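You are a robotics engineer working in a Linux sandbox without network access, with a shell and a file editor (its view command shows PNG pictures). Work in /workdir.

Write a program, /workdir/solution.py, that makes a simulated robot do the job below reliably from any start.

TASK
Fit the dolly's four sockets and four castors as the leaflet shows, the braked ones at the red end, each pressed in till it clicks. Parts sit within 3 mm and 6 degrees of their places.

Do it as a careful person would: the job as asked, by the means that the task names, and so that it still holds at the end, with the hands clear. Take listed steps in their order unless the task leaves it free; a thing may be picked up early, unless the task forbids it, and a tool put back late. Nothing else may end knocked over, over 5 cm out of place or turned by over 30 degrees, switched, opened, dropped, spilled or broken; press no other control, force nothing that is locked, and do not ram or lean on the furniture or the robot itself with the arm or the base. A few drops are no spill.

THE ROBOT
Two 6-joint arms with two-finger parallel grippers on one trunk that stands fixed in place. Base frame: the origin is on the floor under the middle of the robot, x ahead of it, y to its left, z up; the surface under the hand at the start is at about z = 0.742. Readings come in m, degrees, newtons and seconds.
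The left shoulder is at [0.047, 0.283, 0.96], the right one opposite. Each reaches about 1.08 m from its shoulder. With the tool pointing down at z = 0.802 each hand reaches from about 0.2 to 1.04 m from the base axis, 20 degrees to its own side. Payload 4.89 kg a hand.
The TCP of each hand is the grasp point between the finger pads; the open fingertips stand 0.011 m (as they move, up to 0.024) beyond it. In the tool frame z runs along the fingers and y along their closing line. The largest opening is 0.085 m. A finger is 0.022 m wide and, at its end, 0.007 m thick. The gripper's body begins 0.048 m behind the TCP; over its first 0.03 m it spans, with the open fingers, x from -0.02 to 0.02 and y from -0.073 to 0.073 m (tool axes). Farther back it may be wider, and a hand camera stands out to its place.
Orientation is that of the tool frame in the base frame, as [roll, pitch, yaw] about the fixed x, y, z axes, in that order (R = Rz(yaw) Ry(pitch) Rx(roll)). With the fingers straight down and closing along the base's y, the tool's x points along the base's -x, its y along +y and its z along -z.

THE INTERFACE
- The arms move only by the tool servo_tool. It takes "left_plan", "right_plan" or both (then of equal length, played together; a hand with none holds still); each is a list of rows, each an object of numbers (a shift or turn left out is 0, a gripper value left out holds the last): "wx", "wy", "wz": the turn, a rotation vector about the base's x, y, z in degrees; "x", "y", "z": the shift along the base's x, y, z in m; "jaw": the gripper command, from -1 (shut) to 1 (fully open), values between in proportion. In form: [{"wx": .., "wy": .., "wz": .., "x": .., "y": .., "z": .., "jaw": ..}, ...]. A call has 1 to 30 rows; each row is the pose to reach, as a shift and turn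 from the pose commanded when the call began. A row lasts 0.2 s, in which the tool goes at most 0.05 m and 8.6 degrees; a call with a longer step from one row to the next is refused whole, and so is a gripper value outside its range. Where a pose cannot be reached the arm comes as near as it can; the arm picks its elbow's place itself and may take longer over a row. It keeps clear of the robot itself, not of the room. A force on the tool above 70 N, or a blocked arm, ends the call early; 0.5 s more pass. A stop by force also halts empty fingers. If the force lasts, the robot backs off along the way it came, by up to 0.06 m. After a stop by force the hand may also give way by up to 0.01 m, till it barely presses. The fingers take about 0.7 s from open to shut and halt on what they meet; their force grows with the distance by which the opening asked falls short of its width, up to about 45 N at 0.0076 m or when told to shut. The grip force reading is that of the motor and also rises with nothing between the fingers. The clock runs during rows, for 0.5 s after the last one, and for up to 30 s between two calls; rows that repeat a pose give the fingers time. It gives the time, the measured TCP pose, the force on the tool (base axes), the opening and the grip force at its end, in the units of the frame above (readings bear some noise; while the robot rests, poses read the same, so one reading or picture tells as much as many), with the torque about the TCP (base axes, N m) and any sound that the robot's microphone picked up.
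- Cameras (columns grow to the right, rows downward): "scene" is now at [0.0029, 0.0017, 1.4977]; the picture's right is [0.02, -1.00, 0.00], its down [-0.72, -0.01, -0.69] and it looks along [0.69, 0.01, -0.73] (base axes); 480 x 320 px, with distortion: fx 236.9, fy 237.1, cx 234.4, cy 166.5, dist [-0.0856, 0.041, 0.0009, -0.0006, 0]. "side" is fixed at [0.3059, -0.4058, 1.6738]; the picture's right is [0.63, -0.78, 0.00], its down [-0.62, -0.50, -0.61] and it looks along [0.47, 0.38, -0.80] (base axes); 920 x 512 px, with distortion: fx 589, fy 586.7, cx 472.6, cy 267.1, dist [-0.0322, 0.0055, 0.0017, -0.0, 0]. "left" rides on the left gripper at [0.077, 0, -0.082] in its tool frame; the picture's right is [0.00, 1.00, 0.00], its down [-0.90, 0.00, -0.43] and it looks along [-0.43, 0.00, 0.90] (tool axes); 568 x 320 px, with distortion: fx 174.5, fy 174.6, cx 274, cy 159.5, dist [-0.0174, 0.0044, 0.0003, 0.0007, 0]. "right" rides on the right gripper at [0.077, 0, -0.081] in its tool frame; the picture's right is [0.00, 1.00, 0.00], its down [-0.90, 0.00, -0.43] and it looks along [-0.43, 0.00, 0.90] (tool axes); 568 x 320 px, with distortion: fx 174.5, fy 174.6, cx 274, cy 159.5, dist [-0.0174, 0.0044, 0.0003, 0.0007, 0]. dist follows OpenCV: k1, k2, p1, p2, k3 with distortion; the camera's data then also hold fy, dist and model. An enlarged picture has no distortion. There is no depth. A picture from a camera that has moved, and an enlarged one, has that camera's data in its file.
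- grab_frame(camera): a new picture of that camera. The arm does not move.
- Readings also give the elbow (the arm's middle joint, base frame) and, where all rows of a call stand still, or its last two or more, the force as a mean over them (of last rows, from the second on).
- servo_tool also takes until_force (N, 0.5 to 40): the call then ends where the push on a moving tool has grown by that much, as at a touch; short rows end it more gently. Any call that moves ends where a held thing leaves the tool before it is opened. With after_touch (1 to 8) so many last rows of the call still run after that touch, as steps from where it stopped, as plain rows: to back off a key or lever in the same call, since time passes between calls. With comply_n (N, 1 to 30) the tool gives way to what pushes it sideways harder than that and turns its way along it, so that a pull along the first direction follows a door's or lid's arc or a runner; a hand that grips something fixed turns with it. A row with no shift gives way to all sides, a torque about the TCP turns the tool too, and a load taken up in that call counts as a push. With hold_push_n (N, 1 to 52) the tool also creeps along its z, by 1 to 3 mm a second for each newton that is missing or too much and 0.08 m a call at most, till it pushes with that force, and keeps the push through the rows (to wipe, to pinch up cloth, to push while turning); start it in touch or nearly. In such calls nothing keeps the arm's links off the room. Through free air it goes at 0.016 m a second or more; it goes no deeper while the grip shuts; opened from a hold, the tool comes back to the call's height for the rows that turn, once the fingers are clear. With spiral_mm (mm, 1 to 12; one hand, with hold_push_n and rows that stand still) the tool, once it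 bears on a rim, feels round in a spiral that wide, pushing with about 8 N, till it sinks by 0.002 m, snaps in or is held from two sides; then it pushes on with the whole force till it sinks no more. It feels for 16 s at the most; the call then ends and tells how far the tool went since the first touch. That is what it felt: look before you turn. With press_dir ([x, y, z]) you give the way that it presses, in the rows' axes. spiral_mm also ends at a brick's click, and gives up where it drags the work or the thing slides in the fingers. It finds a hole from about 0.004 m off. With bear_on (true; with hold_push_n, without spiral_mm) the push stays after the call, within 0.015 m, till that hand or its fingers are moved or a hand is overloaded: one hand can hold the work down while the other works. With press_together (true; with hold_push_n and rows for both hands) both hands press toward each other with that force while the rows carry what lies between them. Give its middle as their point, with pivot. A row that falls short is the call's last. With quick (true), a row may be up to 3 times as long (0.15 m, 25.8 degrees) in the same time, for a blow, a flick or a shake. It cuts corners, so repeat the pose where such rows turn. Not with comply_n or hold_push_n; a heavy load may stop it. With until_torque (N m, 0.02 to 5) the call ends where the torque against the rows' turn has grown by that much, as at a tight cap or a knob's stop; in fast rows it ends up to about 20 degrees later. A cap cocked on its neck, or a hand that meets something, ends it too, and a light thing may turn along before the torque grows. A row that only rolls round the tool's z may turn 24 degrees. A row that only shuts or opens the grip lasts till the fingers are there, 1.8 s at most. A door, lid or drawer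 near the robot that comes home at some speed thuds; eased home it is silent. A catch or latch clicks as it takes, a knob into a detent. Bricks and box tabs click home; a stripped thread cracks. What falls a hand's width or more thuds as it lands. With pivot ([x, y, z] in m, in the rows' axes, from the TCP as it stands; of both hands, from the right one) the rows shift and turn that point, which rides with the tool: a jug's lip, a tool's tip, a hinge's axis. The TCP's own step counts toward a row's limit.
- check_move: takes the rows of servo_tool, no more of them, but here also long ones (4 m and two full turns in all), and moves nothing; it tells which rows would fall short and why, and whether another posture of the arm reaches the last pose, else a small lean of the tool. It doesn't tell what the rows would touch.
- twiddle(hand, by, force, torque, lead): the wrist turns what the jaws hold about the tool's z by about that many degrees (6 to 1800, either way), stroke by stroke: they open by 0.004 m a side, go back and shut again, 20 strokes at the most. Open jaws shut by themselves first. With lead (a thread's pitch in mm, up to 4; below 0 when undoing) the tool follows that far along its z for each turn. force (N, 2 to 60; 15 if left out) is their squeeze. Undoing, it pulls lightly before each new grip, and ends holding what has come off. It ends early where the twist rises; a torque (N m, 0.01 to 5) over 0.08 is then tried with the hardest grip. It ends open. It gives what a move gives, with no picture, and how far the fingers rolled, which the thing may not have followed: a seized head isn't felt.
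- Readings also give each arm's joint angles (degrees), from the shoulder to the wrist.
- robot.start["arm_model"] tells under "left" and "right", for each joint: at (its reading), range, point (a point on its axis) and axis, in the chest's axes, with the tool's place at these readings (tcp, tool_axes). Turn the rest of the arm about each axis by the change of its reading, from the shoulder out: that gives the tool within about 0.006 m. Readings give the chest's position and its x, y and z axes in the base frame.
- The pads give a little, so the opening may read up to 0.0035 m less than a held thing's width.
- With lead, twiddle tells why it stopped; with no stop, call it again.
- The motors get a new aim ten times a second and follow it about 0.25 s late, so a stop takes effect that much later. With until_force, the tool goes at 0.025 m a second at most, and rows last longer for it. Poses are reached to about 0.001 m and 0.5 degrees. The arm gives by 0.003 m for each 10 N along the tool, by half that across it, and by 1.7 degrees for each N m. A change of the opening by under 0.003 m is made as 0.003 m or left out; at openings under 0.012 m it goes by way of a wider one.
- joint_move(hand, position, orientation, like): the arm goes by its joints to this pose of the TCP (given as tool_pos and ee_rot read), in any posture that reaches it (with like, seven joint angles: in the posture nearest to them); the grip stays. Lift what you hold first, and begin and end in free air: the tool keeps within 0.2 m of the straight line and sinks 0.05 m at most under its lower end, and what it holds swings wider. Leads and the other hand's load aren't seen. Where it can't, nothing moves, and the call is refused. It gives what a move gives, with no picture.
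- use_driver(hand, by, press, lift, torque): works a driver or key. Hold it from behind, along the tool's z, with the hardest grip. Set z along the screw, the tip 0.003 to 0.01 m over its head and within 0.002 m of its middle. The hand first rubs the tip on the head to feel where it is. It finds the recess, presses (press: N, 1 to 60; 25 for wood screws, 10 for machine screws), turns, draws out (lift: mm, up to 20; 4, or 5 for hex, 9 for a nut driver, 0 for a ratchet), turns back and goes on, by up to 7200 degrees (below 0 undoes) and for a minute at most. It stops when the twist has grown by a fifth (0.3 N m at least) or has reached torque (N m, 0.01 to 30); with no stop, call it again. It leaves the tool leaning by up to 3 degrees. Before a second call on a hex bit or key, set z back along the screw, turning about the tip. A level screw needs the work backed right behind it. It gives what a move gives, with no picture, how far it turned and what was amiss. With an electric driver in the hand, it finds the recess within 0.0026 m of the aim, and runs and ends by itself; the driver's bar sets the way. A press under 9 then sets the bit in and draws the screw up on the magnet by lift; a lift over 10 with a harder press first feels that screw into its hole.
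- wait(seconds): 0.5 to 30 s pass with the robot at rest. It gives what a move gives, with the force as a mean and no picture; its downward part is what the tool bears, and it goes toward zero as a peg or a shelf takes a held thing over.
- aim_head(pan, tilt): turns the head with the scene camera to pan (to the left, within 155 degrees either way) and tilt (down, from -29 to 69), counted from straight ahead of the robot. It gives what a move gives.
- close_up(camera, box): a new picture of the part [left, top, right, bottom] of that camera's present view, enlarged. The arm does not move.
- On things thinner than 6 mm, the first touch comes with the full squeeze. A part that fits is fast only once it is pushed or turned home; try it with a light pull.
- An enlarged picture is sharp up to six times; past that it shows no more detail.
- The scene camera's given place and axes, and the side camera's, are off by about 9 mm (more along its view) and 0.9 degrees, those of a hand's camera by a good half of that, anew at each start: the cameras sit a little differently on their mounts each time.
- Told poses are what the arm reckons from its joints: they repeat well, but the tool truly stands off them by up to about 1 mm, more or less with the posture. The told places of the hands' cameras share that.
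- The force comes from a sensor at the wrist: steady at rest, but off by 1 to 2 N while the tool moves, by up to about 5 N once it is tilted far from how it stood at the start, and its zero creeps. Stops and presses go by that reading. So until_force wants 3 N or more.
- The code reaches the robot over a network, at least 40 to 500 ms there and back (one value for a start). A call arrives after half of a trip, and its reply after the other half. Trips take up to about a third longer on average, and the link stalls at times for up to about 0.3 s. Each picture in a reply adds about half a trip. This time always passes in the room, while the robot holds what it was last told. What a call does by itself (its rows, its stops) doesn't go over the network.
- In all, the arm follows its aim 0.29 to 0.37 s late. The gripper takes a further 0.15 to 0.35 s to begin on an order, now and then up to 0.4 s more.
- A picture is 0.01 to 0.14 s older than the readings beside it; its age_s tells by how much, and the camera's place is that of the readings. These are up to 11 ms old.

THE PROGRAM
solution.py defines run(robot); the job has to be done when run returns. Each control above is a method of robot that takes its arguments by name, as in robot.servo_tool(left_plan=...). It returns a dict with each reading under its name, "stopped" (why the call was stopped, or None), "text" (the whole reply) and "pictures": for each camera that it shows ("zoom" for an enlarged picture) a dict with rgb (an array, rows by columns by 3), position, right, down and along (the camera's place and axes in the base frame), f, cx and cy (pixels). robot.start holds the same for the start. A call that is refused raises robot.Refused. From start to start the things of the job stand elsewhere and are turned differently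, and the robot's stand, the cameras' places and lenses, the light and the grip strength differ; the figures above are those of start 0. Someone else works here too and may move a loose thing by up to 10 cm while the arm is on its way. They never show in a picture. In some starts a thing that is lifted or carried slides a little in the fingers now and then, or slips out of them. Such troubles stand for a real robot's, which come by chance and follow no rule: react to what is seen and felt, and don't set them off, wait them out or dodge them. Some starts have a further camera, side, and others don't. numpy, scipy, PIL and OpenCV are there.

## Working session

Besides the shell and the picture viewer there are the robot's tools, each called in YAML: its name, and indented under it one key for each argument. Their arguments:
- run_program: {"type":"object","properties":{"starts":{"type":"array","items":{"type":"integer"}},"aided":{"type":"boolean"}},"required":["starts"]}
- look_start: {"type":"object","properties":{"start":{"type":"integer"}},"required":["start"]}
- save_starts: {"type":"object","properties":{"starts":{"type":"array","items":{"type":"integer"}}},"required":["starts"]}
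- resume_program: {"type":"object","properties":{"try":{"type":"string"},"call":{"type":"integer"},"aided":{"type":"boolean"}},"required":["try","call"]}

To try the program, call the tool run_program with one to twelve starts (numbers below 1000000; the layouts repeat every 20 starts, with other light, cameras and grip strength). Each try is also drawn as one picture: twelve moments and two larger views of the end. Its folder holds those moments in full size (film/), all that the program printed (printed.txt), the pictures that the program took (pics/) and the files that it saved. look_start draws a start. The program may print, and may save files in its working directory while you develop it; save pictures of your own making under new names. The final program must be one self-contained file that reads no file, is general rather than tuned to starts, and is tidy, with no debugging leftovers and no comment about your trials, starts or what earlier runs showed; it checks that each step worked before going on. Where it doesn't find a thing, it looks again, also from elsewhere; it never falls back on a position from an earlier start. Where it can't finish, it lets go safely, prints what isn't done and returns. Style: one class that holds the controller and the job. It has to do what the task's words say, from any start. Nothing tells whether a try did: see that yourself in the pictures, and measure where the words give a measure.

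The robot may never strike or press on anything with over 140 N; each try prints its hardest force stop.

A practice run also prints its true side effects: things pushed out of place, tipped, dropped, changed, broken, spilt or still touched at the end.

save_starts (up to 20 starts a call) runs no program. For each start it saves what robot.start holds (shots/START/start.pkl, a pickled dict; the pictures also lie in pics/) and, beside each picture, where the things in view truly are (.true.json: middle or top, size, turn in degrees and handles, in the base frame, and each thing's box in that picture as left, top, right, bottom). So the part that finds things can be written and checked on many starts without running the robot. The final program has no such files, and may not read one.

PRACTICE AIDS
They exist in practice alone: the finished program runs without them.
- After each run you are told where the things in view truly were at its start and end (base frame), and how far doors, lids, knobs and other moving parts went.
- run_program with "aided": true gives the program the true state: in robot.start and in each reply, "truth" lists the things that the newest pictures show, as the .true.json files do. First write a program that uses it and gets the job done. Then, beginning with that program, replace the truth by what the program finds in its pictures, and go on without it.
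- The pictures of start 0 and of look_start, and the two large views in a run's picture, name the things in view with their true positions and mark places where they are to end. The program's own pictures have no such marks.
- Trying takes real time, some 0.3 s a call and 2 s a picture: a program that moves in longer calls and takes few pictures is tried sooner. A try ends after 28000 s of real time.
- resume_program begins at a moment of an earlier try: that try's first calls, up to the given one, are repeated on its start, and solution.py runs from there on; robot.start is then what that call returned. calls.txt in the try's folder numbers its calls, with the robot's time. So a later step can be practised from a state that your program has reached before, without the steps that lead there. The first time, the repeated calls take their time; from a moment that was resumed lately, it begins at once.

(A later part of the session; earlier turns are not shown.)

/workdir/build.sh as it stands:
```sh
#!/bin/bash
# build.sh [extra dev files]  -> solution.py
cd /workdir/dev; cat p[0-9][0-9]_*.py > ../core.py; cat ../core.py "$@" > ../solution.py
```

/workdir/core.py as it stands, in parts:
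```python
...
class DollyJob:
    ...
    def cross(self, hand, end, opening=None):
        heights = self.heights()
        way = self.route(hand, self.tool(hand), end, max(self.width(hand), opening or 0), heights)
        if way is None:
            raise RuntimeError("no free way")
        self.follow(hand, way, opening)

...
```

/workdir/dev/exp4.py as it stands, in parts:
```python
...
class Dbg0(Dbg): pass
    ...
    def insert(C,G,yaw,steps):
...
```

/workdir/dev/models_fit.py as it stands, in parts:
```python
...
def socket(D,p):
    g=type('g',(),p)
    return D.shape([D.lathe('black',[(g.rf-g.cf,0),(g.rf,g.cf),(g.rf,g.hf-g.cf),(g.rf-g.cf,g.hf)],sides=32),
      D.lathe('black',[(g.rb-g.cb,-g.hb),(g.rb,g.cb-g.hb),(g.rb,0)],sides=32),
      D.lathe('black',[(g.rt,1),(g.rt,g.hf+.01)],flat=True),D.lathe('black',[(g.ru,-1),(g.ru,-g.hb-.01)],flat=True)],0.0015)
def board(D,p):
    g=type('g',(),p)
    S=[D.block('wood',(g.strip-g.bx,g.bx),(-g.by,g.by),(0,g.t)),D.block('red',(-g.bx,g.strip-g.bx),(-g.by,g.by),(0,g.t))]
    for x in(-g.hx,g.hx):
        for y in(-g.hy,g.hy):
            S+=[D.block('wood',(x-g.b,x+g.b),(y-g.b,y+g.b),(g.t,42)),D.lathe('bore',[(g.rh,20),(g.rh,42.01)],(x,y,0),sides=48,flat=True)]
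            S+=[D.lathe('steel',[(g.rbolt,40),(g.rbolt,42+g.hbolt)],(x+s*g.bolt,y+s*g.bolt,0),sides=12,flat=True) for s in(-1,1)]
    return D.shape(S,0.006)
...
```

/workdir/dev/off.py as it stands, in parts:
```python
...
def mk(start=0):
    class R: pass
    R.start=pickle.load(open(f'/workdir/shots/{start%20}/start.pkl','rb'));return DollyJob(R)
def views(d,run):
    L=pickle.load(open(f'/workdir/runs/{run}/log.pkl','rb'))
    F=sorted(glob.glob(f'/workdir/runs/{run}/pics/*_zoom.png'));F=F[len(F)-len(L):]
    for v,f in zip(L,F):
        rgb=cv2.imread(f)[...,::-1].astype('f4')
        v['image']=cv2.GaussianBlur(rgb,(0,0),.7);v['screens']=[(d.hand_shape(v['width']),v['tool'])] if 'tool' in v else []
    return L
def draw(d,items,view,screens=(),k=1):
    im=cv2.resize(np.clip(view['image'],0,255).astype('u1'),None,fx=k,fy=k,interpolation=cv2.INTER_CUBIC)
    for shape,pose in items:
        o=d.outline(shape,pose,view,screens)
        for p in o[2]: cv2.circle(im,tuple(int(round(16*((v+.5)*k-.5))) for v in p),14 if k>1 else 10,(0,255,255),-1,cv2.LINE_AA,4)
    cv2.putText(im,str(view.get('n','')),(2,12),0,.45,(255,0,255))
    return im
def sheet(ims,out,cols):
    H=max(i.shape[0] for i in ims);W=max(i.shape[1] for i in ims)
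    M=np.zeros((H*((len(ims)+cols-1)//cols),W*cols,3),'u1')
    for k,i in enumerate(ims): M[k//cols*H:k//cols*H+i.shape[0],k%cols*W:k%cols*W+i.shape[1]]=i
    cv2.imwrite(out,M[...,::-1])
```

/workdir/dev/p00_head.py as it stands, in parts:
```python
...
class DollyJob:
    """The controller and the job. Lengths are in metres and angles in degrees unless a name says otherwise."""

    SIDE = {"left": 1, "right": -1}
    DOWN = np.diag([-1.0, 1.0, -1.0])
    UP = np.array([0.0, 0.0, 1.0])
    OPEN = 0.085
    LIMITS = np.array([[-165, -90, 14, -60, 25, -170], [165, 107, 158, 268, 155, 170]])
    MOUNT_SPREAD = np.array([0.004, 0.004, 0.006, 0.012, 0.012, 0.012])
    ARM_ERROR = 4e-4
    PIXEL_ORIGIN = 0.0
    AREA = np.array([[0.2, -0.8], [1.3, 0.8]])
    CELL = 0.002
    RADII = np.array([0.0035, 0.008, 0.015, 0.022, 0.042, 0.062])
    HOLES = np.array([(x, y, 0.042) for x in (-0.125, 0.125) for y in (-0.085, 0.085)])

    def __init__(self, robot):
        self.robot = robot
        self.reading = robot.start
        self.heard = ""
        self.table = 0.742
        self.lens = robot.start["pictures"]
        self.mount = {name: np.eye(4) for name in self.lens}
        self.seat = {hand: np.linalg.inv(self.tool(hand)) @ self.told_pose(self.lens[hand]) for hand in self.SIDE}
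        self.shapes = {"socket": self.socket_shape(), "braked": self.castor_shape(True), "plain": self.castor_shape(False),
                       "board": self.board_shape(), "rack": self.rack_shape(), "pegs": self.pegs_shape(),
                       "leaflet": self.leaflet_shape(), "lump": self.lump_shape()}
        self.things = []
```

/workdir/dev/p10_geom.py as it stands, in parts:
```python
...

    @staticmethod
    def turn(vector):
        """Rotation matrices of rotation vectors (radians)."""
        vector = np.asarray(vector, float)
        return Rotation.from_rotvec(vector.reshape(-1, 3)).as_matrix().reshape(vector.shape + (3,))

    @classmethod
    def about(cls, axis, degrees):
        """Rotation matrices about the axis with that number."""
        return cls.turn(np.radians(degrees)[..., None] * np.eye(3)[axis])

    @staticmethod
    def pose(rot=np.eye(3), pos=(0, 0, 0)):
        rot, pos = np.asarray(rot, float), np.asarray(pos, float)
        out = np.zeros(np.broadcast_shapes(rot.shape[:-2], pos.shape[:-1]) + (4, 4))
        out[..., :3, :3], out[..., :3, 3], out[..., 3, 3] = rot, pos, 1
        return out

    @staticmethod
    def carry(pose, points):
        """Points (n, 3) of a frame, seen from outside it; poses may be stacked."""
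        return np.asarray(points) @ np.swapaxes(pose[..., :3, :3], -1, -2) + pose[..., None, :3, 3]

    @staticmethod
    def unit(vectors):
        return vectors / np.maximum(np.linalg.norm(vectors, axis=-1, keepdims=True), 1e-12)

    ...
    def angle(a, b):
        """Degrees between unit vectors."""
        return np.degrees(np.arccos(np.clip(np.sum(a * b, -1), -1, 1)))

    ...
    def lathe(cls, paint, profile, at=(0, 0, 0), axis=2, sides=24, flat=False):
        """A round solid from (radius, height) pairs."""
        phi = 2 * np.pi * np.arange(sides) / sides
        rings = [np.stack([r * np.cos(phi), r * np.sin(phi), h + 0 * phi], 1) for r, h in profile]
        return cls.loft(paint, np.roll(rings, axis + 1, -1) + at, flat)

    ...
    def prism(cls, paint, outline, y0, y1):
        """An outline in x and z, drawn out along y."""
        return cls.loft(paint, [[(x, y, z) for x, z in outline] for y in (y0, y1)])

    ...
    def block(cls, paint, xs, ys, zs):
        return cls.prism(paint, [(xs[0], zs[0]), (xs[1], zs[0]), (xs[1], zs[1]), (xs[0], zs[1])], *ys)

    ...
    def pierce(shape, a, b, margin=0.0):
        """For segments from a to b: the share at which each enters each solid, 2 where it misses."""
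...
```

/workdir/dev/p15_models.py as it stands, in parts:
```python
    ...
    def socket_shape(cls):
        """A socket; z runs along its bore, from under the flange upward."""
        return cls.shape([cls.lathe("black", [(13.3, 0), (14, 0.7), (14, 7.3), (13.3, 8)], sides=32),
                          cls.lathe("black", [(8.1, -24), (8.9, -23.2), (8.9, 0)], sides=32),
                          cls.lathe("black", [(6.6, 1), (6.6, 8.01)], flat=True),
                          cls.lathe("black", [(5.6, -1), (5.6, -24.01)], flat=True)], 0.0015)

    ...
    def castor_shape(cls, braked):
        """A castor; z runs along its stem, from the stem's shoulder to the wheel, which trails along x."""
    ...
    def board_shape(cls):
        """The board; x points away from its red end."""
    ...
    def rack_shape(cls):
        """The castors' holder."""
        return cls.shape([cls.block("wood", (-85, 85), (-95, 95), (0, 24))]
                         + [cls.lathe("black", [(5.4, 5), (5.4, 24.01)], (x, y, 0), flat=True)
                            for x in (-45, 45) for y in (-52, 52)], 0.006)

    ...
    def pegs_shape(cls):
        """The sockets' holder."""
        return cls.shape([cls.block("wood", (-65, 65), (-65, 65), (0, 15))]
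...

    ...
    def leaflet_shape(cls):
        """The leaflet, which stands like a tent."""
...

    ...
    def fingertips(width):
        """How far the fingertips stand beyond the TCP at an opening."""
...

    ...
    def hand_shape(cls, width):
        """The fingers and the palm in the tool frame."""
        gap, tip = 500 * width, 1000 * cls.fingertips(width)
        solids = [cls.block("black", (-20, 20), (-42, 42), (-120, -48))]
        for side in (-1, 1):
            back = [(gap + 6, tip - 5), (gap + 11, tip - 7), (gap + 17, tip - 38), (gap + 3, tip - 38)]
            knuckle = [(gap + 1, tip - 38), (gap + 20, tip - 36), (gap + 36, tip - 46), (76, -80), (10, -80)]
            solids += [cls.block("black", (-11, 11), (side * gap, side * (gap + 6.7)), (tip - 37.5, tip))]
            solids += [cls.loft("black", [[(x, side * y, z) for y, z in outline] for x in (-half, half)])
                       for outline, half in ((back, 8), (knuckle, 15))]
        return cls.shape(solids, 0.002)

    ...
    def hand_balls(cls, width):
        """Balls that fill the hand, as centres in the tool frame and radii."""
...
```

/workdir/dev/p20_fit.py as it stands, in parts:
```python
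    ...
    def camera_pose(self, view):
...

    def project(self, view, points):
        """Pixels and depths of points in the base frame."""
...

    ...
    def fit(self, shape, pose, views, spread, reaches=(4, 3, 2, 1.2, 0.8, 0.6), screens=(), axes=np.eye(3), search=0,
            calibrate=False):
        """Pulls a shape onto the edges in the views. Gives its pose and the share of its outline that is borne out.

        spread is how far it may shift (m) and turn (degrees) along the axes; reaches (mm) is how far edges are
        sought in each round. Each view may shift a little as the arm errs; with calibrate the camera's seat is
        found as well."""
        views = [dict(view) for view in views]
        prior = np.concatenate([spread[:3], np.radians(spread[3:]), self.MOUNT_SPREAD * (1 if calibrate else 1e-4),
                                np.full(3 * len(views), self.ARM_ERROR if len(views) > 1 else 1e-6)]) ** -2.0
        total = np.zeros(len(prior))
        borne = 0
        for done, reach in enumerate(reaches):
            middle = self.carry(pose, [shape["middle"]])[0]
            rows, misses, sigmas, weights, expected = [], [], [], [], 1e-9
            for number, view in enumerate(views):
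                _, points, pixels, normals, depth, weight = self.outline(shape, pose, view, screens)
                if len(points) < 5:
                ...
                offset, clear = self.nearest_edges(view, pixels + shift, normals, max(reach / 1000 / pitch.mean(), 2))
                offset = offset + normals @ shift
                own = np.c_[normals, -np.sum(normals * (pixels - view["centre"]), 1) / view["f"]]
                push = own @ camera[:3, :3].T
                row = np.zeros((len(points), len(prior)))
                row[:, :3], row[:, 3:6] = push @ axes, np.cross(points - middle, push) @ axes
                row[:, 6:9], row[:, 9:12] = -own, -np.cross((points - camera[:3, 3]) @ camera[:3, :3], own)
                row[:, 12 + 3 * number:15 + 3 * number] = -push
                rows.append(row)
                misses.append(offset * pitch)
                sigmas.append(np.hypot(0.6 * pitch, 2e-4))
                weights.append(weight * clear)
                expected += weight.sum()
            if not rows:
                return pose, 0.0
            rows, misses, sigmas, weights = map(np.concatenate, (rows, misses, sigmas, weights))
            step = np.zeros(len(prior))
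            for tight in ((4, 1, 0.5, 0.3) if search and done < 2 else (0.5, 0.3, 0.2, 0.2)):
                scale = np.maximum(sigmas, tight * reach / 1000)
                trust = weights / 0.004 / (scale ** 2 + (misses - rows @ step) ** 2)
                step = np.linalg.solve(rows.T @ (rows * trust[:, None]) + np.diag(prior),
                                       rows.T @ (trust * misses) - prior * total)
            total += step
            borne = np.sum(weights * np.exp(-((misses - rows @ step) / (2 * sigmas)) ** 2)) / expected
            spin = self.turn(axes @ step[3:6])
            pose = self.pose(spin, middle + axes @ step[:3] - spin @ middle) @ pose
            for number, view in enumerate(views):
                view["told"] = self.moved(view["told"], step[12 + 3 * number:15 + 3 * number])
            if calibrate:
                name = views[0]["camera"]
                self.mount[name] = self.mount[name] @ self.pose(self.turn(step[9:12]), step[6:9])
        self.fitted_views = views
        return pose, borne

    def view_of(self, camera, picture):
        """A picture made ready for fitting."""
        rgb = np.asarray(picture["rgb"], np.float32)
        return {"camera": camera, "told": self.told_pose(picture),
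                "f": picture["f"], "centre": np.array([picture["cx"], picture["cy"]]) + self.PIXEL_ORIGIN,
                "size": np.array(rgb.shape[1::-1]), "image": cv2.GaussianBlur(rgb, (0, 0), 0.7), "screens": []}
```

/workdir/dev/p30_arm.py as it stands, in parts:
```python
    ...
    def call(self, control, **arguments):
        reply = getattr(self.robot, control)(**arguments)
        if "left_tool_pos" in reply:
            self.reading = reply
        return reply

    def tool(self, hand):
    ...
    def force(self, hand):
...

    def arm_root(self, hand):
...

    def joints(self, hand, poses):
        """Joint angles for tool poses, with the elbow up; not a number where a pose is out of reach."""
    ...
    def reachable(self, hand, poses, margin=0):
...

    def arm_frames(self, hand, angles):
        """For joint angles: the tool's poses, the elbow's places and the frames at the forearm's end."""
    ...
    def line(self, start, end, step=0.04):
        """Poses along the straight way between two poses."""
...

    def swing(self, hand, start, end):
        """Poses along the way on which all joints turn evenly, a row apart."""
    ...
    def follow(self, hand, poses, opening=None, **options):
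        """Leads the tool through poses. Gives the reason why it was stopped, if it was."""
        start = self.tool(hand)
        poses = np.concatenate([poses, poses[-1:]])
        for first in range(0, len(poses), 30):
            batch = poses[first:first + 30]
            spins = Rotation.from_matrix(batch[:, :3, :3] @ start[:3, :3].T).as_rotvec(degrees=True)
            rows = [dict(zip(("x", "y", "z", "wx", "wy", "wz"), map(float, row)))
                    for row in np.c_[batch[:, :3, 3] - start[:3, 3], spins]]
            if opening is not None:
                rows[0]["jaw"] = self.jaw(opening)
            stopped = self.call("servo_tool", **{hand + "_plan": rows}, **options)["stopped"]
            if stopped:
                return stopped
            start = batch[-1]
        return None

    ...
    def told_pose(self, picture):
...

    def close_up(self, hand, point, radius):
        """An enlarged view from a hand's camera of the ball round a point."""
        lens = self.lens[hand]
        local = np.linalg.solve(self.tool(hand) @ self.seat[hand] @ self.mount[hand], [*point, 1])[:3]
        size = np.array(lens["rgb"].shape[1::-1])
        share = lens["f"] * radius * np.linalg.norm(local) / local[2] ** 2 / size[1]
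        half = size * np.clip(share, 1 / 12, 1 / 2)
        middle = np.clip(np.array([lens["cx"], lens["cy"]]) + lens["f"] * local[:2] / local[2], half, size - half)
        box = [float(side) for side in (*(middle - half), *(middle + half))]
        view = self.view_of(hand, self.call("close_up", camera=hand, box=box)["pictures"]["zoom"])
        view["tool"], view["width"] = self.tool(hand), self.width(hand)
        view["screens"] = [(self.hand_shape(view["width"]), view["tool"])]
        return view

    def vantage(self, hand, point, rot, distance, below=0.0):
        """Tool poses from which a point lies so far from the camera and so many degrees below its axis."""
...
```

View /workdir/tmp/a.png

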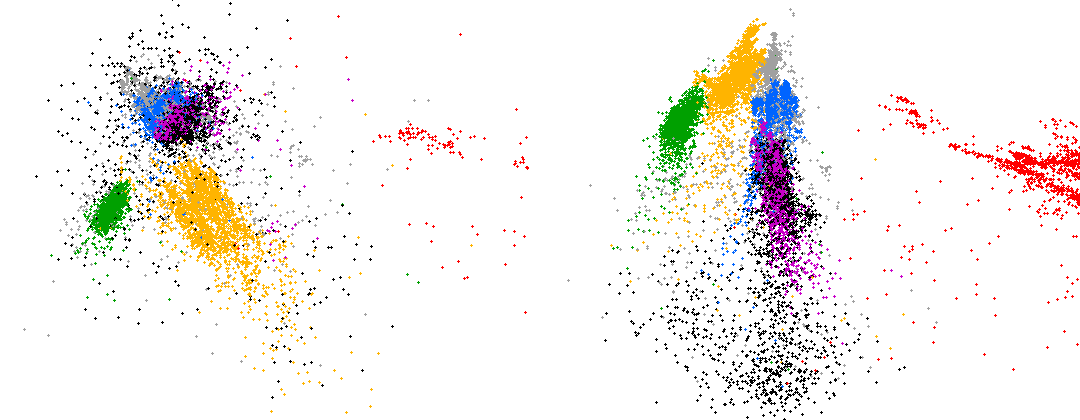

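```bash
cd /workdir && python3 - <<'EOF'
s=open('dev/p15_models.py').read()
s=s.replace('"steel"','"grey"').replace('"hub"','"black"')
open('dev/p15_models.py','w').write(s)
s=open('dev/p20_fit.py').read()
s=s.replace('''self.ARM_ERROR if len(views) > 1 else 1e-6)]) ** -2.0''','''self.ARM_ERROR if len(views) > 1 else 1e-6), [self.SIZE_ERROR]]) ** -2.0''')
s=s.replace('''                rows.append(row)
''','''                row[:, -1] = np.sum(push * (points - points.mean(0)), 1)
                rows.append(row)
''')
s=s.replace('''            total += step
''','''            total[:-1] += step[:-1]
''')
open('dev/p20_fit.py','w').write(s)
s=open('dev/p00_head.py').read()
s=s.replace('''    PIXEL_ORIGIN''','''    SIZE_ERROR = 0.01
    PIXEL_ORIGIN''')
s=s.replace('''    CELL =''','''    WORKTOP = np.array([[0.39, -0.67], [1.15, 0.67]])
    PAINTS = ("black", "grey", "red", "wood", "paper")
    CELL =''')
s=s.replace('''        self.things = []
''','''        self.things = []
        self.random = np.random.default_rng(0)
''')
open('dev/p00_head.py','w').write(s)
EOF
cat > dev/p25_search.py <<'EOF'
    # ------------------------------------------------------------------ finding shapes by their colours

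    def silhouette(self, view, placed):
        """The pixels that some shapes, each with its pose, cover."""
        mask = np.zeros(view["size"][::-1], np.uint8)
        for shape, pose in placed:
            for solid in shape["solids"]:
                pixels, depth = self.project(view, self.carry(pose, solid["corners"]))
                if depth.max() > 0.02:
                    cv2.fillConvexPoly(mask, cv2.convexHull(np.rint(pixels.clip(-2e4, 2e4)).astype(np.int32)), 1)
        return mask > 0

    def placed(self, things):
        return [(self.shapes[thing["kind"]], thing["pose"]) for thing in things]

    def odds(self, view, explained):
        """How much each pixel speaks for each paint, judged against the table's own colour in that picture."""
        colour = np.log(cv2.GaussianBlur(view["image"], (0, 0), 1) + 5)
        worktop = self.shape([self.block("wood", *1000 * self.WORKTOP.T, (-1, 0))], 1)
        seen = ~self.silhouette(view, view["screens"])
        bare = seen & self.silhouette(view, [(worktop, self.pose(pos=self.table * self.UP))])
        bare &= ~self.silhouette(view, self.placed(self.things))
        if bare.mean() > 0.08:
            green = colour[bare] @ [-1, 2, -1]
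            colour -= np.median(colour[bare][green >= np.median(green)], 0)
        else:
            colour -= np.median(colour[seen], 0) - [0.62, 0.36, 0.35]
        hue = colour[..., ::2] - colour[..., 1:2]
        blur = 0.05 + 2 / (view["image"].mean(2) + 5)
        shares = []
        for first, last in np.array([[(0, 0), (0.03, 0.04)], [(0.19, 0.04), (0.6, -0.4)], [(0.1, 0.26), (0.24, 0.24)], [(1, 0.1), (3, 0.1)]]):
            along = np.clip((hue - first) @ (last - first) / np.sum((last - first) ** 2), 0, 1)
            shares.append((1 + np.sum((hue - first - along[..., None] * (last - first)) ** 2, 2) / blur ** 2) ** -3)
        table, wood, neutral, red = shares / np.sum(shares, 0)
        light = 1 / (1 + np.exp(-(colour.mean(2) + 0.1) / 0.12))
        odds = np.dstack([neutral * (1 - 1.5 * light) - table - wood - red, neutral - table - 0.7 * wood - 0.5 * red,
                          1.5 * red - table - wood - 0.7 * neutral, wood - table, neutral * light - table])
        return odds.astype(np.float32) * (seen & ~self.silhouette(view, self.placed(explained)))[..., None]

    def stencil(self, shape, sight, count):
        """Points spread evenly over what shows of a shape from one side, their paints, and the area that they cover."""
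        across = self.unit(np.cross(sight, np.eye(3)[np.argmin(np.abs(sight))]))
        axes = np.array([across, np.cross(sight, across)])
        extent = shape["corners"] @ axes.T
        low, size = extent.min(0), np.ptp(extent, axis=0)
        grid = (low + size * (np.arange(3 * count)[:, None] * [0.7548777, 0.5698403] % 1)) @ axes
        shares = self.pierce(shape, grid + 0.5 * sight, grid - 0.5 * sight)
        hit = np.flatnonzero(shares.min(1) < 1)
        area, hit = size.prod() * len(hit) / len(grid), np.resize(hit, count)
        paints = np.array([self.PAINTS.index(solid["paint"]) for solid in shape["solids"]])
        return grid[hit] + (0.5 - shares[hit].min(1, keepdims=True)) * sight, paints[shares[hit].argmin(1)], area

    def stencils(self, shape):
        """Stencils of a shape for sides all round."""
        if "stencils" not in shape:
            rise = np.linspace(-0.995, 0.995, 200)
            sights = self.about(2, 137.508 * np.arange(200)) @ [1, 0, 0] * np.sqrt(1 - rise ** 2)[:, None] + rise[:, None] * self.UP
            shape["stencils"] = (sights, *map(np.array, zip(*(self.stencil(shape, sight, 128) for sight in sights))))
        return shape["stencils"]

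    def support(self, shape, poses, views, odds, count=128):
        """For each pose, the area (m2, over all views) whose colours speak for the shape, less that against it."""
        sights, points, paints, areas = self.stencils(shape)
        total = 0
        for view, odd in zip(views, odds):
            local = (np.linalg.inv(self.camera_pose(view)) @ poses).astype(np.float32)
            middle = local[:, :3, :3] @ shape["middle"] + local[:, :3, 3]
            side = np.argmax(np.einsum("nij,ni->nj", local[:, :3, :3], -middle) @ sights.T, 1)
            seen = self.carry(local, points[side, :count].astype(np.float32))
            pixels = seen[..., :2] / np.maximum(seen[..., 2:], 1e-3) * np.float32(view["f"]) + np.float32(view["centre"] + 0.5)
            pixels = pixels.clip(0, view["size"] - 1).astype(int)
            inside = np.all((pixels > 0) & (pixels < view["size"] - 1), -1)
            total = total + areas[side] * np.mean(odd[pixels[..., 1], pixels[..., 0], paints[side, :count]] * inside, 1)
        return total

    def climb(self, shape, poses, views, odds, shift, spin):
        """The few best supported poses that are reached from the given ones by ever smaller random steps."""
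        scores = self.support(shape, poses, views, odds, 48)
        for keep, size in zip((300, 300, 200, 150, 100, 70, 50, 40, 30, 20), np.geomspace(1, 0.12, 10)):
            poses = poses[np.argsort(-scores)[:keep]]
            steps = self.random.normal(size=(2, len(poses), 12, 3)) * size * (np.arange(12) > 0)[:, None]
            middle = self.carry(poses, [shape["middle"]])
            rots = self.turn(steps[0] * np.radians(spin)) @ poses[:, None, :3, :3]
            tried = self.pose(rots, middle + steps[1] * shift - rots @ shape["middle"])
            scores = self.support(shape, tried.reshape(-1, 4, 4), views, odds, 48 if keep > 150 else 128).reshape(-1, 12)
            poses, scores = tried[np.arange(len(tried)), scores.argmax(1)], scores.max(1)
        return poses[np.argsort(-scores)], np.sort(scores)[::-1]

    def find_furniture(self, kind, views, explained, yaws):
        """The pose of a large thing that stands flat on the table, and how well it is borne out."""
        shape, odds = self.shapes[kind], [self.odds(view, explained) for view in views]
        places = self.random.uniform([0.45, -0.6, self.table], [1.25, 0.6, self.table], (6000, 3))
        poses = self.pose(self.about(2, self.random.uniform(*yaws, len(places))), places)
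        pose = self.climb(shape, poses, views, odds, np.array([0.025, 0.025, 0]), np.array([0, 0, 12]))[0][0]
        return self.fit(shape, pose, views, [0.01, 0.01, 1e-4, 0.01, 0.01, 4], (12, 8, 6, 4, 3), self.placed(explained))

    def find_part(self, kinds, point, views, others):
        """The likeliest part near a point, as a thing with its pose and how well edges and colours bear it out."""
        odds = [self.odds(view, [thing for thing in others if thing["kind"] in self.PARTS]) for view in views]
        guesses = []
        for kind in kinds:
            shape = self.shapes[kind]
            size = np.ptp(shape["corners"], axis=0).max()
            rots = Rotation.random(5000, self.random).as_matrix()
            poses = self.pose(rots, point + self.random.normal(size=(len(rots), 3)) * (0.006 + size / 10) - rots @ shape["middle"])
            poses, scores = self.climb(shape, poses, views, odds, np.full(3, size / 14), np.full(3, 14))
            axes = poses[:, :3, 2:3] if kind == "socket" else poses[:, :3, :3]
            alike = np.einsum("aij,bij->abj", axes, axes).min(2) > np.cos(np.radians(20))
            guesses += [(scores[n], kind, poses[n]) for n in np.flatnonzero(~np.tril(alike, -1).any(1))[:3]]
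        found = []
        for score, kind, pose in guesses:
            if score >= 0.8 * max(guess[0] for guess in guesses):
                shape = self.shapes[kind]
                pose, edges = self.fit(shape, pose, views, [0.005] * 3 + [12] * 3, screens=self.placed(others))
                area = self.support(shape, pose[None], views, odds)[0]
                whole = self.support(shape, pose[None], views, [np.float32(odd != 0) for odd in odds])[0]
                found.append({"kind": kind, "pose": pose, "edges": edges, "colours": area / max(whole, 1e-5), "area": area})
        return max(found, key=lambda thing: thing["area"] * thing["edges"], default=None)

EOF
sed -i 's/    CELL = 0.002/    PARTS = {"socket": 4, "braked": 2, "plain": 2}\n    CELL = 0.002/' dev/p00_head.py; ./build.sh
cat > tmp/t3.py <<'EOF'
import sys; sys.path.insert(0,'/workdir/dev')
from off import *
KIND={'dolly board':'board','castor holder':'rack','socket holder':'pegs','dolly leaflet':'leaflet','castor socket':'socket','braked castor':'braked','plain castor':'plain'}
rng=np.random.default_rng(1)
for s in map(int,sys.argv[1:]):
    d=mk(s);V=views(d,glob.glob(f'runs/*_start{s}')[-1][5:]);ALL=V[0]['all'];t0=time.time()
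    S=[v for v in V if v['tag']=='survey']
    for k,yaws in(('leaflet',(-30,30)),('board',(0,360)),('rack',(0,180)),('pegs',(0,90))):
        P,sc=d.find_furniture(k,S,list(d.things),yaws);d.things.append({'kind':k,'pose':P})
        t=[t for t in ALL if KIND[t['name']]==k]
        print(s,k,round(sc,2),P[:2,3],round(np.degrees(np.arctan2(P[1,0],P[0,0]))),t and (t[0]['centre'][:2],t[0]['yaw']),round(time.time()-t0))
    for v in V: d.mount[v['camera']]=v['mount']
    S=[v for v in V if v['tag']=='part']
    for i in range(0,len(S),3):
        vs=S[i:i+3];t=vs[0]['part'];c=np.array(t['centre']);t0=time.time()
        r=d.find_part(list(d.PARTS),c+rng.normal(size=3)*.007,vs,list(d.things));P=r['pose']
        print(' ',KIND[t['name']],r['kind'],'tilt',t['tilt'],round(d.angle(P[:3,2],d.UP)),'yaw',t['yaw'],round(np.degrees(np.arctan2(P[1,0],P[0,0]))),np.round([r['edges'],r['colours']],2),np.round(1000*(d.carry(P,[d.shapes[r['kind']]['middle']])[0]-c),1),round(time.time()-t0,1))
        d.things.append(r)
EOF
python3 tmp/t3.py 104 110
```

```text
104 leaflet 0.24 [0.3449 0.5388] -2 [] 1
104 board 0.6 [ 0.835  -0.0107] -177 ([0.837, -0.012], -177.0) 2
104 rack 0.81 [ 0.8602 -0.2816] 99 ([0.862, -0.28], -81.0) 3
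104 pegs 0.63 [0.873  0.2364] 76 ([0.882, 0.232], -104.0) 4
  braked braked tilt 90 90 yaw 172.0 172 [0.78 0.88] [1.2 1.3 1.3] 1.4
  braked braked tilt 90 90 yaw -80.0 -80 [0.76 0.94] [0.2 0.8 1.6] 1.1
  plain plain tilt 87 87 yaw -66.0 -66 [0.76 0.85] [2.1 1.4 0.6] 1.3
  plain plain tilt 92 92 yaw 121.0 121 [0.74 0.73] [1.3 1.3 1.1] 1.4
  socket socket tilt 0 0 yaw -156.0 -19 [0.9  0.34] [ 0.8  0.5 -0.2] 1.1
  socket socket tilt 0 0 yaw -104.0 -10 [0.85 0.23] [ 0.8  0.1 -0.7] 1.1
  socket socket tilt 0 0 yaw 168.0 -139 [0.84 0.53] [0.8 0.6 0.1] 1.2
  socket socket tilt 0 0 yaw -73.0 57 [0.86 0.46] [0.7 0.6 0.3] 1.2
110 leaflet 0.22 [ 1.0248 -0.0147] -14 ([0.997, -0.017], -95.0) 1
110 board 0.75 [ 0.6651 -0.035 ] 20 ([0.665, -0.039], 20.0) 2
110 rack 0.73 [ 0.7328 -0.3897] 70 ([0.735, -0.396], -110.0) 3
110 pegs 0.81 [0.6736 0.2338] 90 ([0.67, 0.235], -90.0) 4
  braked braked tilt 90 91 yaw -45.0 -45 [0.7 0.9] [0.4 0.  0.8] 1.5
  braked braked tilt 3 1 yaw -110.0 -111 [0.68 0.9 ] [-0.7 -0.9  1.9] 1.2
  plain plain tilt 22 17 yaw -104.0 -105 [0.61 0.61] [-0.9 -2.6 -0.1] 1.4
  plain plain tilt 92 93 yaw 137.0 136 [0.78 0.74] [0.7 0.2 1. ] 1.5
  socket socket tilt 0 0 yaw -77.0 32 [0.87 0.4 ] [-0.  -0.7 -0.2] 1.4
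  socket socket tilt 0 0 yaw -108.0 -150 [0.84 0.51] [-0.2 -0.7 -0.1] 1.1
  socket socket tilt 0 0 yaw -172.0 -137 [0.83 0.33] [-0.1 -0.6 -0.4] 1.2
  socket socket tilt 78 78 yaw 91.0 -97 [0.75 0.26] [ 0.3 -0.7 -0.4] 1.2
```

```bash
cd /workdir && cat > tmp/t5.py <<'EOF'
import sys; sys.path.insert(0,'/workdir/dev')
from off import *
d=mk(110);V=views(d,'014_start110');ALL=V[0]['all']
for v in V: d.mount[v['camera']]=v['mount']
t=[t for t in ALL if 'leaf' in t['name']][0];print(t)
P=d.pose(d.about(2,t['yaw']+90),[*t['centre'][:2],.742]);S=[v for v in V if v['tag']=='survey']
f=sorted(glob.glob('runs/014_start110/pics/*_scene.png'))[-1];j=json.load(open(f[:-3]+'json'));print(j)
ims=[draw(d,[(d.shapes['leaflet'],P)],v) for v in (S[2],S[4])]
ims.append(cv2.imread(f)[...,::-1].copy())
vs=[v for v in V if v['tag']=='part' and v['part']['tilt']==22];c=np.array(vs[0]['part']['centre'])
r=d.find_part(['plain'],c,vs,[])
ims.append(np.hstack([draw(d,[(d.shapes['plain'],r['pose'])],v)[:,190:379] for v in vs]));print(r)
sheet(ims,'tmp/a.png',2)
EOF
rm -f tmp/a.png; python3 tmp/t5.py
```

```text
{'name': 'dolly leaflet', 'centre': [0.997, -0.017, 0.875], 'size': [0.42, 0.193, 0.265], 'yaw': -95.0, 'tilt': 0, 'foot_top_z': [0.742, 1.007]}
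{'position': [0.0005, -0.0082, 1.4948], 'right': [-0.0947, -0.9955, 0.0], 'down': [-0.7442, 0.0708, -0.6642], 'along': [0.6613, -0.0629, -0.7475], 'f': 206.5, 'cx': 234.4, 'cy': 166.5, 'fy': 206.6, 'dist': [-0.0856, 0.041, 0.0009, -0.0006, 0], 'model': 'radial', 'age_s': 0.101}
{'kind': 'plain', 'pose': array([[-0.2464,  0.9657, -0.082 ,  0.8372],
       [-0.9209, -0.2597, -0.2907, -0.3206],
       [-0.302 ,  0.0038,  0.9533,  0.7582],
       [ 0.    ,  0.    ,  0.    ,  1.    ]]), 'edges': np.float64(0.6052078891290262), 'colours': np.float64(0.5901542228946253), 'area': np.float64(0.004070714020665239)}
```

View /workdir/tmp/a.png

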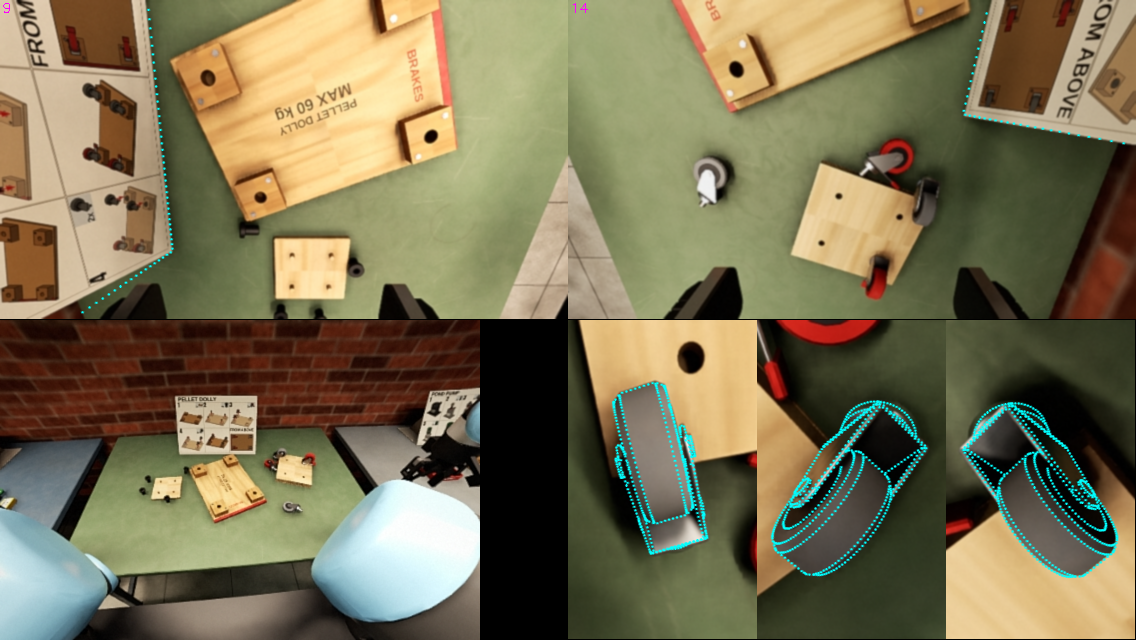

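```bash
cd /workdir && cat > tmp/t5.py <<'EOF'
import sys; sys.path.insert(0,'/workdir/dev')
from off import *
d=mk(110);V=views(d,'014_start110');ALL=V[0]['all']
for v in V: d.mount[v['camera']]=v['mount']
vs=[v for v in V if v['tag']=='part' and v['part']['tilt']==22];c=np.array(vs[0]['part']['centre']);print(vs[0]['part'])
r=d.find_part(['plain'],c,vs,[]);sh=d.shapes['plain'];ax=np.array([.017,0,.0397]);odds=[d.odds(v,[]) for v in vs]
for a in (-6,-3,0,3,5,8,11):
    R=d.about(1,a);P=r['pose']@d.pose(R,ax-R@ax)
    Q,s=d.fit(sh,P,vs,[.005]*3+[12]*3,reaches=(2,1.2,.8,.6,.6));print(a,round(d.angle(P[:3,2],d.UP),1),round(d.angle(Q[:3,2],d.UP),1),round(s,3),d.support(sh,np.array([P,Q]),vs,odds)*1e3,np.round(1000*(d.carry(Q,[sh['middle']])[0]-c),1))
R=d.about(1,5);P=r['pose']@d.pose(R,ax-R@ax)
for v in vs: v['image']=255*(v['image']/255)**.5
sheet([draw(d,[(sh,X)] if X is not None else [],v)[40:300,170:400] for X in (None,P) for v in vs],'tmp/a.png',3)
EOF
rm -f tmp/a.png; python3 tmp/t5.py
```

```text
{'name': 'plain castor', 'centre': [0.833, -0.337, 0.777], 'size': [0.058, 0.032, 0.082], 'yaw': -104.0, 'tilt': 22, 'foot_top_z': [0.728, 0.826]}
-6 11.6 14.0 0.594 [4.1122 4.2053] [-1.2 -3.4 -0.5]
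-3 14.6 17.7 0.607 [4.2153 4.0932] [-1.  -2.5  0.1]
0 17.6 18.2 0.605 [4.0707 4.2845] [-1.  -2.4  0.1]
3 20.6 20.0 0.63 [4.1456 4.1137] [-1.  -2.  -0.1]
5 22.6 21.5 0.626 [4.0222 4.1196] [-0.9 -1.7  0.2]
8 25.6 21.7 0.626 [3.8265 4.1541] [-0.9 -1.6  0.3]
11 28.6 21.8 0.624 [3.7147 4.1677] [-0.8 -1.6  0.4]
```

View /workdir/tmp/a.png

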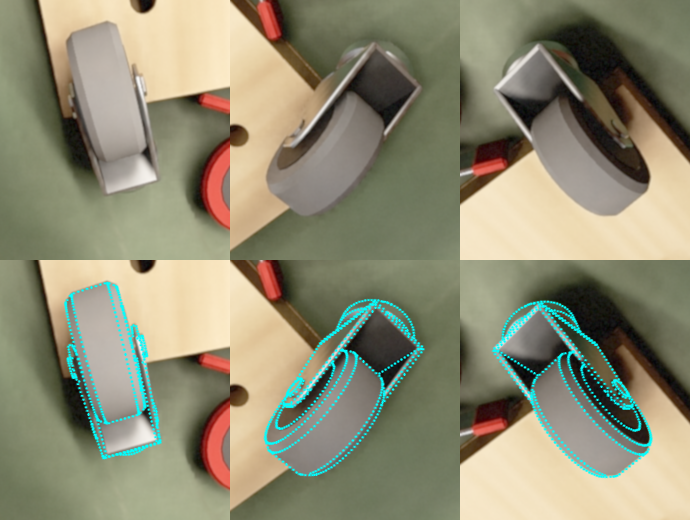

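```bash
cd /workdir && python3 - <<'EOF'
s=open('dev/p15_models.py').read()
s=s.replace('''                  cls.lathe("grey", [(4, -15.6), (4, 15.6)], axle, 1, 12),
''','')
s=s.replace('''        solids += [cls.prism("grey", fork, 12.4 * side, 14 * side) for side in (-1, 1)]
''','''        for side in (-1, 1):
            solids += [cls.prism("grey", fork, 12.4 * side, 14 * side),
                       cls.lathe("grey", [(4, 0), (4, 15.6 * side)], axle, 1, 12, flat=True)]
''')
a=s.index('    @classmethod\n    def lump_shape'); b=s.index('    @staticmethod\n    def fingertips')
s=s[:a]+s[b:]
open('dev/p15_models.py','w').write(s)

s=open('dev/p25_search.py').read()
s=s.replace('neutral * (1 - 1.5 * light) - table','neutral * (1 - 1.3 * light) - table').replace('(colour.mean(2) + 0.1) / 0.12','(colour.mean(2) - 0.05) / 0.1')
s=s.replace('''        worktop = self.shape([self.block("wood", *1000 * self.WORKTOP.T, (-1, 0))], 1)
        seen = ~self.silhouette(view, view["screens"])
        bare = seen & self.silhouette(view, [(worktop, self.pose(pos=self.table * self.UP))])
        bare &= ~self.silhouette(view, self.placed(self.things))
''','''        seen = self.silhouette(view, [(self.shapes["worktop"], np.eye(4))]) & ~self.silhouette(view, view["screens"])
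        bare = seen & ~self.silhouette(view, self.placed(self.things))
''')
s=s.replace('''        else:
            colour -= np.median(colour[seen], 0) - [0.62, 0.36, 0.35]''','''        else:
            colour -= np.median(colour, (0, 1)) - self.WOOD_OVER_TABLE''')
a=s.index('    def find_furniture')
s=s[:a]+'''    def find_furniture(self, kind, views):
        """A large thing that stands flat on the table, sought where nothing known is; None if it doesn't show."""
        shape, odds = self.shapes[kind], [self.odds(view, self.things) for view in views]
        places = self.random.uniform([0.45, -0.6, self.TABLE], [1.25, 0.6, self.TABLE], (6000, 3))
        yaws = self.random.uniform(-1, 1, len(places)) * (40 if kind == "leaflet" else 180)
        pose = self.climb(shape, self.pose(self.about(2, yaws), places), views, odds, [0.025, 0.025, 0], [0, 0, 12])[0][0]
        pose, edges = self.fit(shape, pose, views, [0.01, 0.01, 1e-5, 0.01, 0.01, 4], (12, 8, 6, 4, 3), self.placed(self.things))
        if kind == "board":
            ways = pose @ self.pose(self.about(2, np.array([0, 180])))
            pose = ways[np.argmax(self.support(self.shapes["red end"], ways, views, odds))]
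        return {"kind": kind, "pose": pose} if edges > 0.25 else None

    def spots(self, views, low, high, step):
        """Places between two corners where the views agree on the colours of a part not yet known, the best first."""
        grid = np.moveaxis(np.mgrid[low[0]:high[0]:step, low[1]:high[1]:step, 0.016:0.08:0.012], 0, -1) + self.TABLE * self.UP
        known = [thing for thing in self.things if thing["kind"] in self.PARTS or thing["kind"] == "leaflet"]
        total, count = 0, 0.3
        for view in views:
            odds = self.odds(view, known)[..., 1:3].max(2)
            pixels, depth = self.project(view, grid)
            odds = cv2.GaussianBlur(odds, (0, 0), 0.007 * view["f"] / np.median(depth))
            seen = np.all((pixels > 0) & (pixels < view["size"] - 1), -1)
            pixels = pixels.clip(0, view["size"] - 1).astype(int)
            total, count = total + seen * odds[pixels[..., 1], pixels[..., 0]], count + seen
        likeness = total / count
        peaks = (likeness == ndimage.maximum_filter(likeness, int(0.04 / step))) & (likeness > 0.15)
        return grid[peaks][np.argsort(-likeness[peaks])]

    def find_part(self, kinds, point, views):
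        """The likeliest part near a point; None if no shape is borne out there."""
        odds = [self.odds(view, [thing for thing in self.things if thing["kind"] in self.PARTS]) for view in views]
        guesses = []
        for kind in kinds:
            shape = self.shapes[kind]
            size = np.ptp(shape["corners"], axis=0).max()
            rots = Rotation.random(6000, self.random).as_matrix()
            places = point + self.random.normal(size=(len(rots), 3)) * (0.002 + size / 6) - rots @ shape["middle"]
            poses, scores = self.climb(shape, self.pose(rots, places), views, odds, size / 14, 14)
            axes = poses[:, :3, 2:3] if kind == "socket" else poses[:, :3, :3]
            alike = np.einsum("aij,bij->abj", axes, axes).min(2) > np.cos(np.radians(20))
            guesses += [(scores[n], kind, poses[n]) for n in np.flatnonzero(~np.tril(alike, -1).any(1))[:3]]
        found = []
        for score, kind, pose in guesses:
            if score >= 0.8 * max(guess[0] for guess in guesses):
                pose, edges = self.fit(self.shapes[kind], pose, views, [0.005] * 3 + [12] * 3, screens=self.placed(self.things))
                found.append((edges * self.support(self.shapes[kind], pose[None], views, odds)[0], kind, pose))
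        if not found:
            return None
        merit, kind, pose = max(found, key=lambda entry: entry[0])
        pose, edges = self.polish(kind, pose, views)
        return {"kind": kind, "pose": pose} if merit > 5e-5 and edges > 0.42 else None

    def polish(self, kind, pose, views):
        """The best of some fits that start from slightly different turns of a part."""
        shape = self.shapes[kind]
        if kind == "socket":
            level = np.cross(self.UP + [1e-3, 0, 0], pose[:3, 2])
            pose = self.pose(self.frame(level, pose[:3, 2]), pose[:3, 3])
        pivot = shape["middle"] if kind == "socket" else self.AXLE
        starts = [pose @ self.pose(rot, pivot - rot @ pivot) for rot in self.about(1, np.array([0, -3, 3, -7, 7]))]
        return max((self.fit(shape, start, views, [0.003] * 3 + [8] * 3, (2.5, 1.5, 1, 0.7, 0.6), self.placed(self.things))
                    for start in starts), key=lambda result: result[1])

'''
s=s.replace('steps[1] * shift','steps[1] * np.array(shift)').replace('self.table','self.TABLE')
open('dev/p25_search.py','w').write(s)

s=open('dev/p10_geom.py').read()
s=s.replace('''    @staticmethod
    def moved(pose, shift):
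        out = pose.copy()
        out[..., :3, 3] += shift
        return out
''','''    @classmethod
    def frame(cls, y, z):
        """The rotation with that z axis whose y axis is nearest to the given one."""
        x = cls.unit(np.cross(y, z))
        return np.stack([x, np.cross(z, x), z], -1)

    @classmethod
    def raised(cls, poses, height):
        return cls.pose(pos=np.multiply.outer(height, cls.UP)) @ poses

    @classmethod
    def backed(cls, poses, distance):
        """Tool poses drawn back along the fingers."""
        return poses @ cls.pose(pos=-np.multiply.outer(distance, cls.UP))

    @staticmethod
    def apart(a, b):
        """The distance and the angle between two poses."""
        return np.linalg.norm((a - b)[:3, 3]), np.degrees(Rotation.from_matrix(a[:3, :3] @ b[:3, :3].T).magnitude())
''')
open('dev/p10_geom.py','w').write(s)
s=open('dev/p20_fit.py').read()
s=s.replace('''self.moved(view["told"], step[12 + 3 * number:15 + 3 * number])''','''self.pose(pos=step[12 + 3 * number:15 + 3 * number]) @ view["told"]''').replace('        self.fitted_views = views\n','').replace(' + self.PIXEL_ORIGIN','')
open('dev/p20_fit.py','w').write(s)
s=open('dev/p30_arm.py').read()
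s=s.replace('''            self.reading = reply
''','''            self.reading = reply
        self.clicked |= bool(re.search(r"heard:.*(snap|click)", reply["text"]))
''')
s=s.replace('''        view["tool"], view["width"] = self.tool(hand), self.width(hand)
        view["screens"] = [(self.hand_shape(view["width"]), view["tool"])]
''','''        view["screens"] = [(self.hand_shape(self.width(hand)), self.tool(hand))]
''')
open('dev/p30_arm.py','w').write(s)
EOF
cat > dev/p00_head.py <<'EOF'
"""Fits the dolly's four sockets and four castors as its leaflet shows."""
import re

import cv2
import numpy as np
from scipy import ndimage
from scipy.spatial.transform import Rotation


class DollyJob:
    """The controller and the job. Lengths are in metres and angles in degrees unless a name says otherwise."""

    SIDE = {"left": 1, "right": -1}
    UP = np.array([0.0, 0.0, 1.0])
    DOWN = np.diag([-1.0, 1.0, -1.0])
    OPEN = 0.085
    LIMITS = np.array([[-165, -90, 14, -60, 25, -170], [165, 107, 158, 268, 155, 170]])
    MOUNT_SPREAD = np.array([0.004, 0.004, 0.006, 0.012, 0.012, 0.012])
    ARM_ERROR = 4e-4
    SIZE_ERROR = 0.01

    TABLE = 0.742
    WORKTOP = np.array([[0.39, -0.67], [1.25, 0.67]])
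    AREA = np.array([[0.2, -0.8], [1.3, 0.8]])
    CELL = 0.002
    RADII = np.array([0.0035, 0.008, 0.015, 0.022, 0.042, 0.062])
    PAINTS = ("black", "grey", "red", "wood", "paper")
    WOOD_OVER_TABLE = np.array([0.62, 0.36, 0.35])

    PARTS = {"socket": 4, "braked": 2, "plain": 2}
    HOLES = np.array([(x, y, 0.042) for x in (-0.125, 0.125) for y in (-0.085, 0.085)])
    HOMES = {"socket": (0, 1, 2, 3), "braked": (0, 1), "plain": (2, 3)}
    SHANK = {"socket": 0.024, "braked": 0.018, "plain": 0.018}
    LET_GO = {"socket": 0.011, "braked": 0.0, "plain": 0.0}
    FLANGE = 0.008
    AXLE = np.array([0.017, 0, 0.0397])
    WHEEL = 0.025
    FITS = ((0.005, 0.011, 0), (0.0025, 0.008, 1), (0.001, 0.0045, 2.5), (0, 0.0025, 5))
    REGRASP = 4
    SETBACKS = 16

    def __init__(self, robot):
        self.robot = robot
        self.reading = robot.start
        self.random = np.random.default_rng(0)
        self.lens = robot.start["pictures"]
        self.seat = {hand: np.linalg.inv(self.tool(hand)) @ self.told_pose(self.lens[hand]) for hand in self.SIDE}
        self.mount = {hand: np.eye(4) for hand in self.SIDE}
        self.calibrated = set()
        self.shapes = {"socket": self.socket_shape(), "braked": self.castor_shape(True), "plain": self.castor_shape(False),
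                       "board": self.board_shape(), "rack": self.rack_shape(), "pegs": self.pegs_shape(),
                       "leaflet": self.leaflet_shape(), "red end": self.shape(self.board_shape()["solids"][1:2], 1),
                       "worktop": self.shape([self.block("wood", *1000 * self.WORKTOP.T, (1000 * self.TABLE - 1, 1000 * self.TABLE))], 1)}
        self.grasps = {kind: self.grasp_table(kind) for kind in self.PARTS}
        self.things = []
        self.board = None
        self.fitted = {}
        self.held = None
        self.clicked = False

EOF
cat > dev/p40_room.py <<'EOF'

    # ------------------------------------------------------------------ keeping clear of what stands on the table

    def heights(self, without=None):
        """A map of how high the things on the table stand."""
        heights = np.full(np.rint((self.AREA[1] - self.AREA[0]) / self.CELL).astype(int), self.TABLE, np.float32)
        for shape, pose in self.placed(self.others(without)):
            corners = self.carry(pose, shape["corners"])
            bounds = (np.array([corners.min(0), corners.max(0)])[:, :2] - self.AREA[0]) / self.CELL + [[-1], [2]]
            low, high = bounds.clip(0, heights.shape).astype(int)
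            cells = np.mgrid[low[0]:high[0], low[1]:high[1]].reshape(2, -1)
            places, top = self.AREA[0] + cells.T * self.CELL, corners[:, 2].max()
            ends = [self.carry(np.linalg.inv(pose), np.c_[places, np.full(len(places), z)]) for z in (top, self.TABLE)]
            shares = self.pierce(shape, *ends, -self.CELL / 4).min(1)
            heights[tuple(cells)] = np.maximum(heights[tuple(cells)], top - shares * (top - self.TABLE))
        return heights

    def others(self, thing):
        return [other for other in self.things if other is not thing]

    def relief(self, heights, aside, above):
        """For each size of ball, a map of how high its centre has to stay to keep those margins."""
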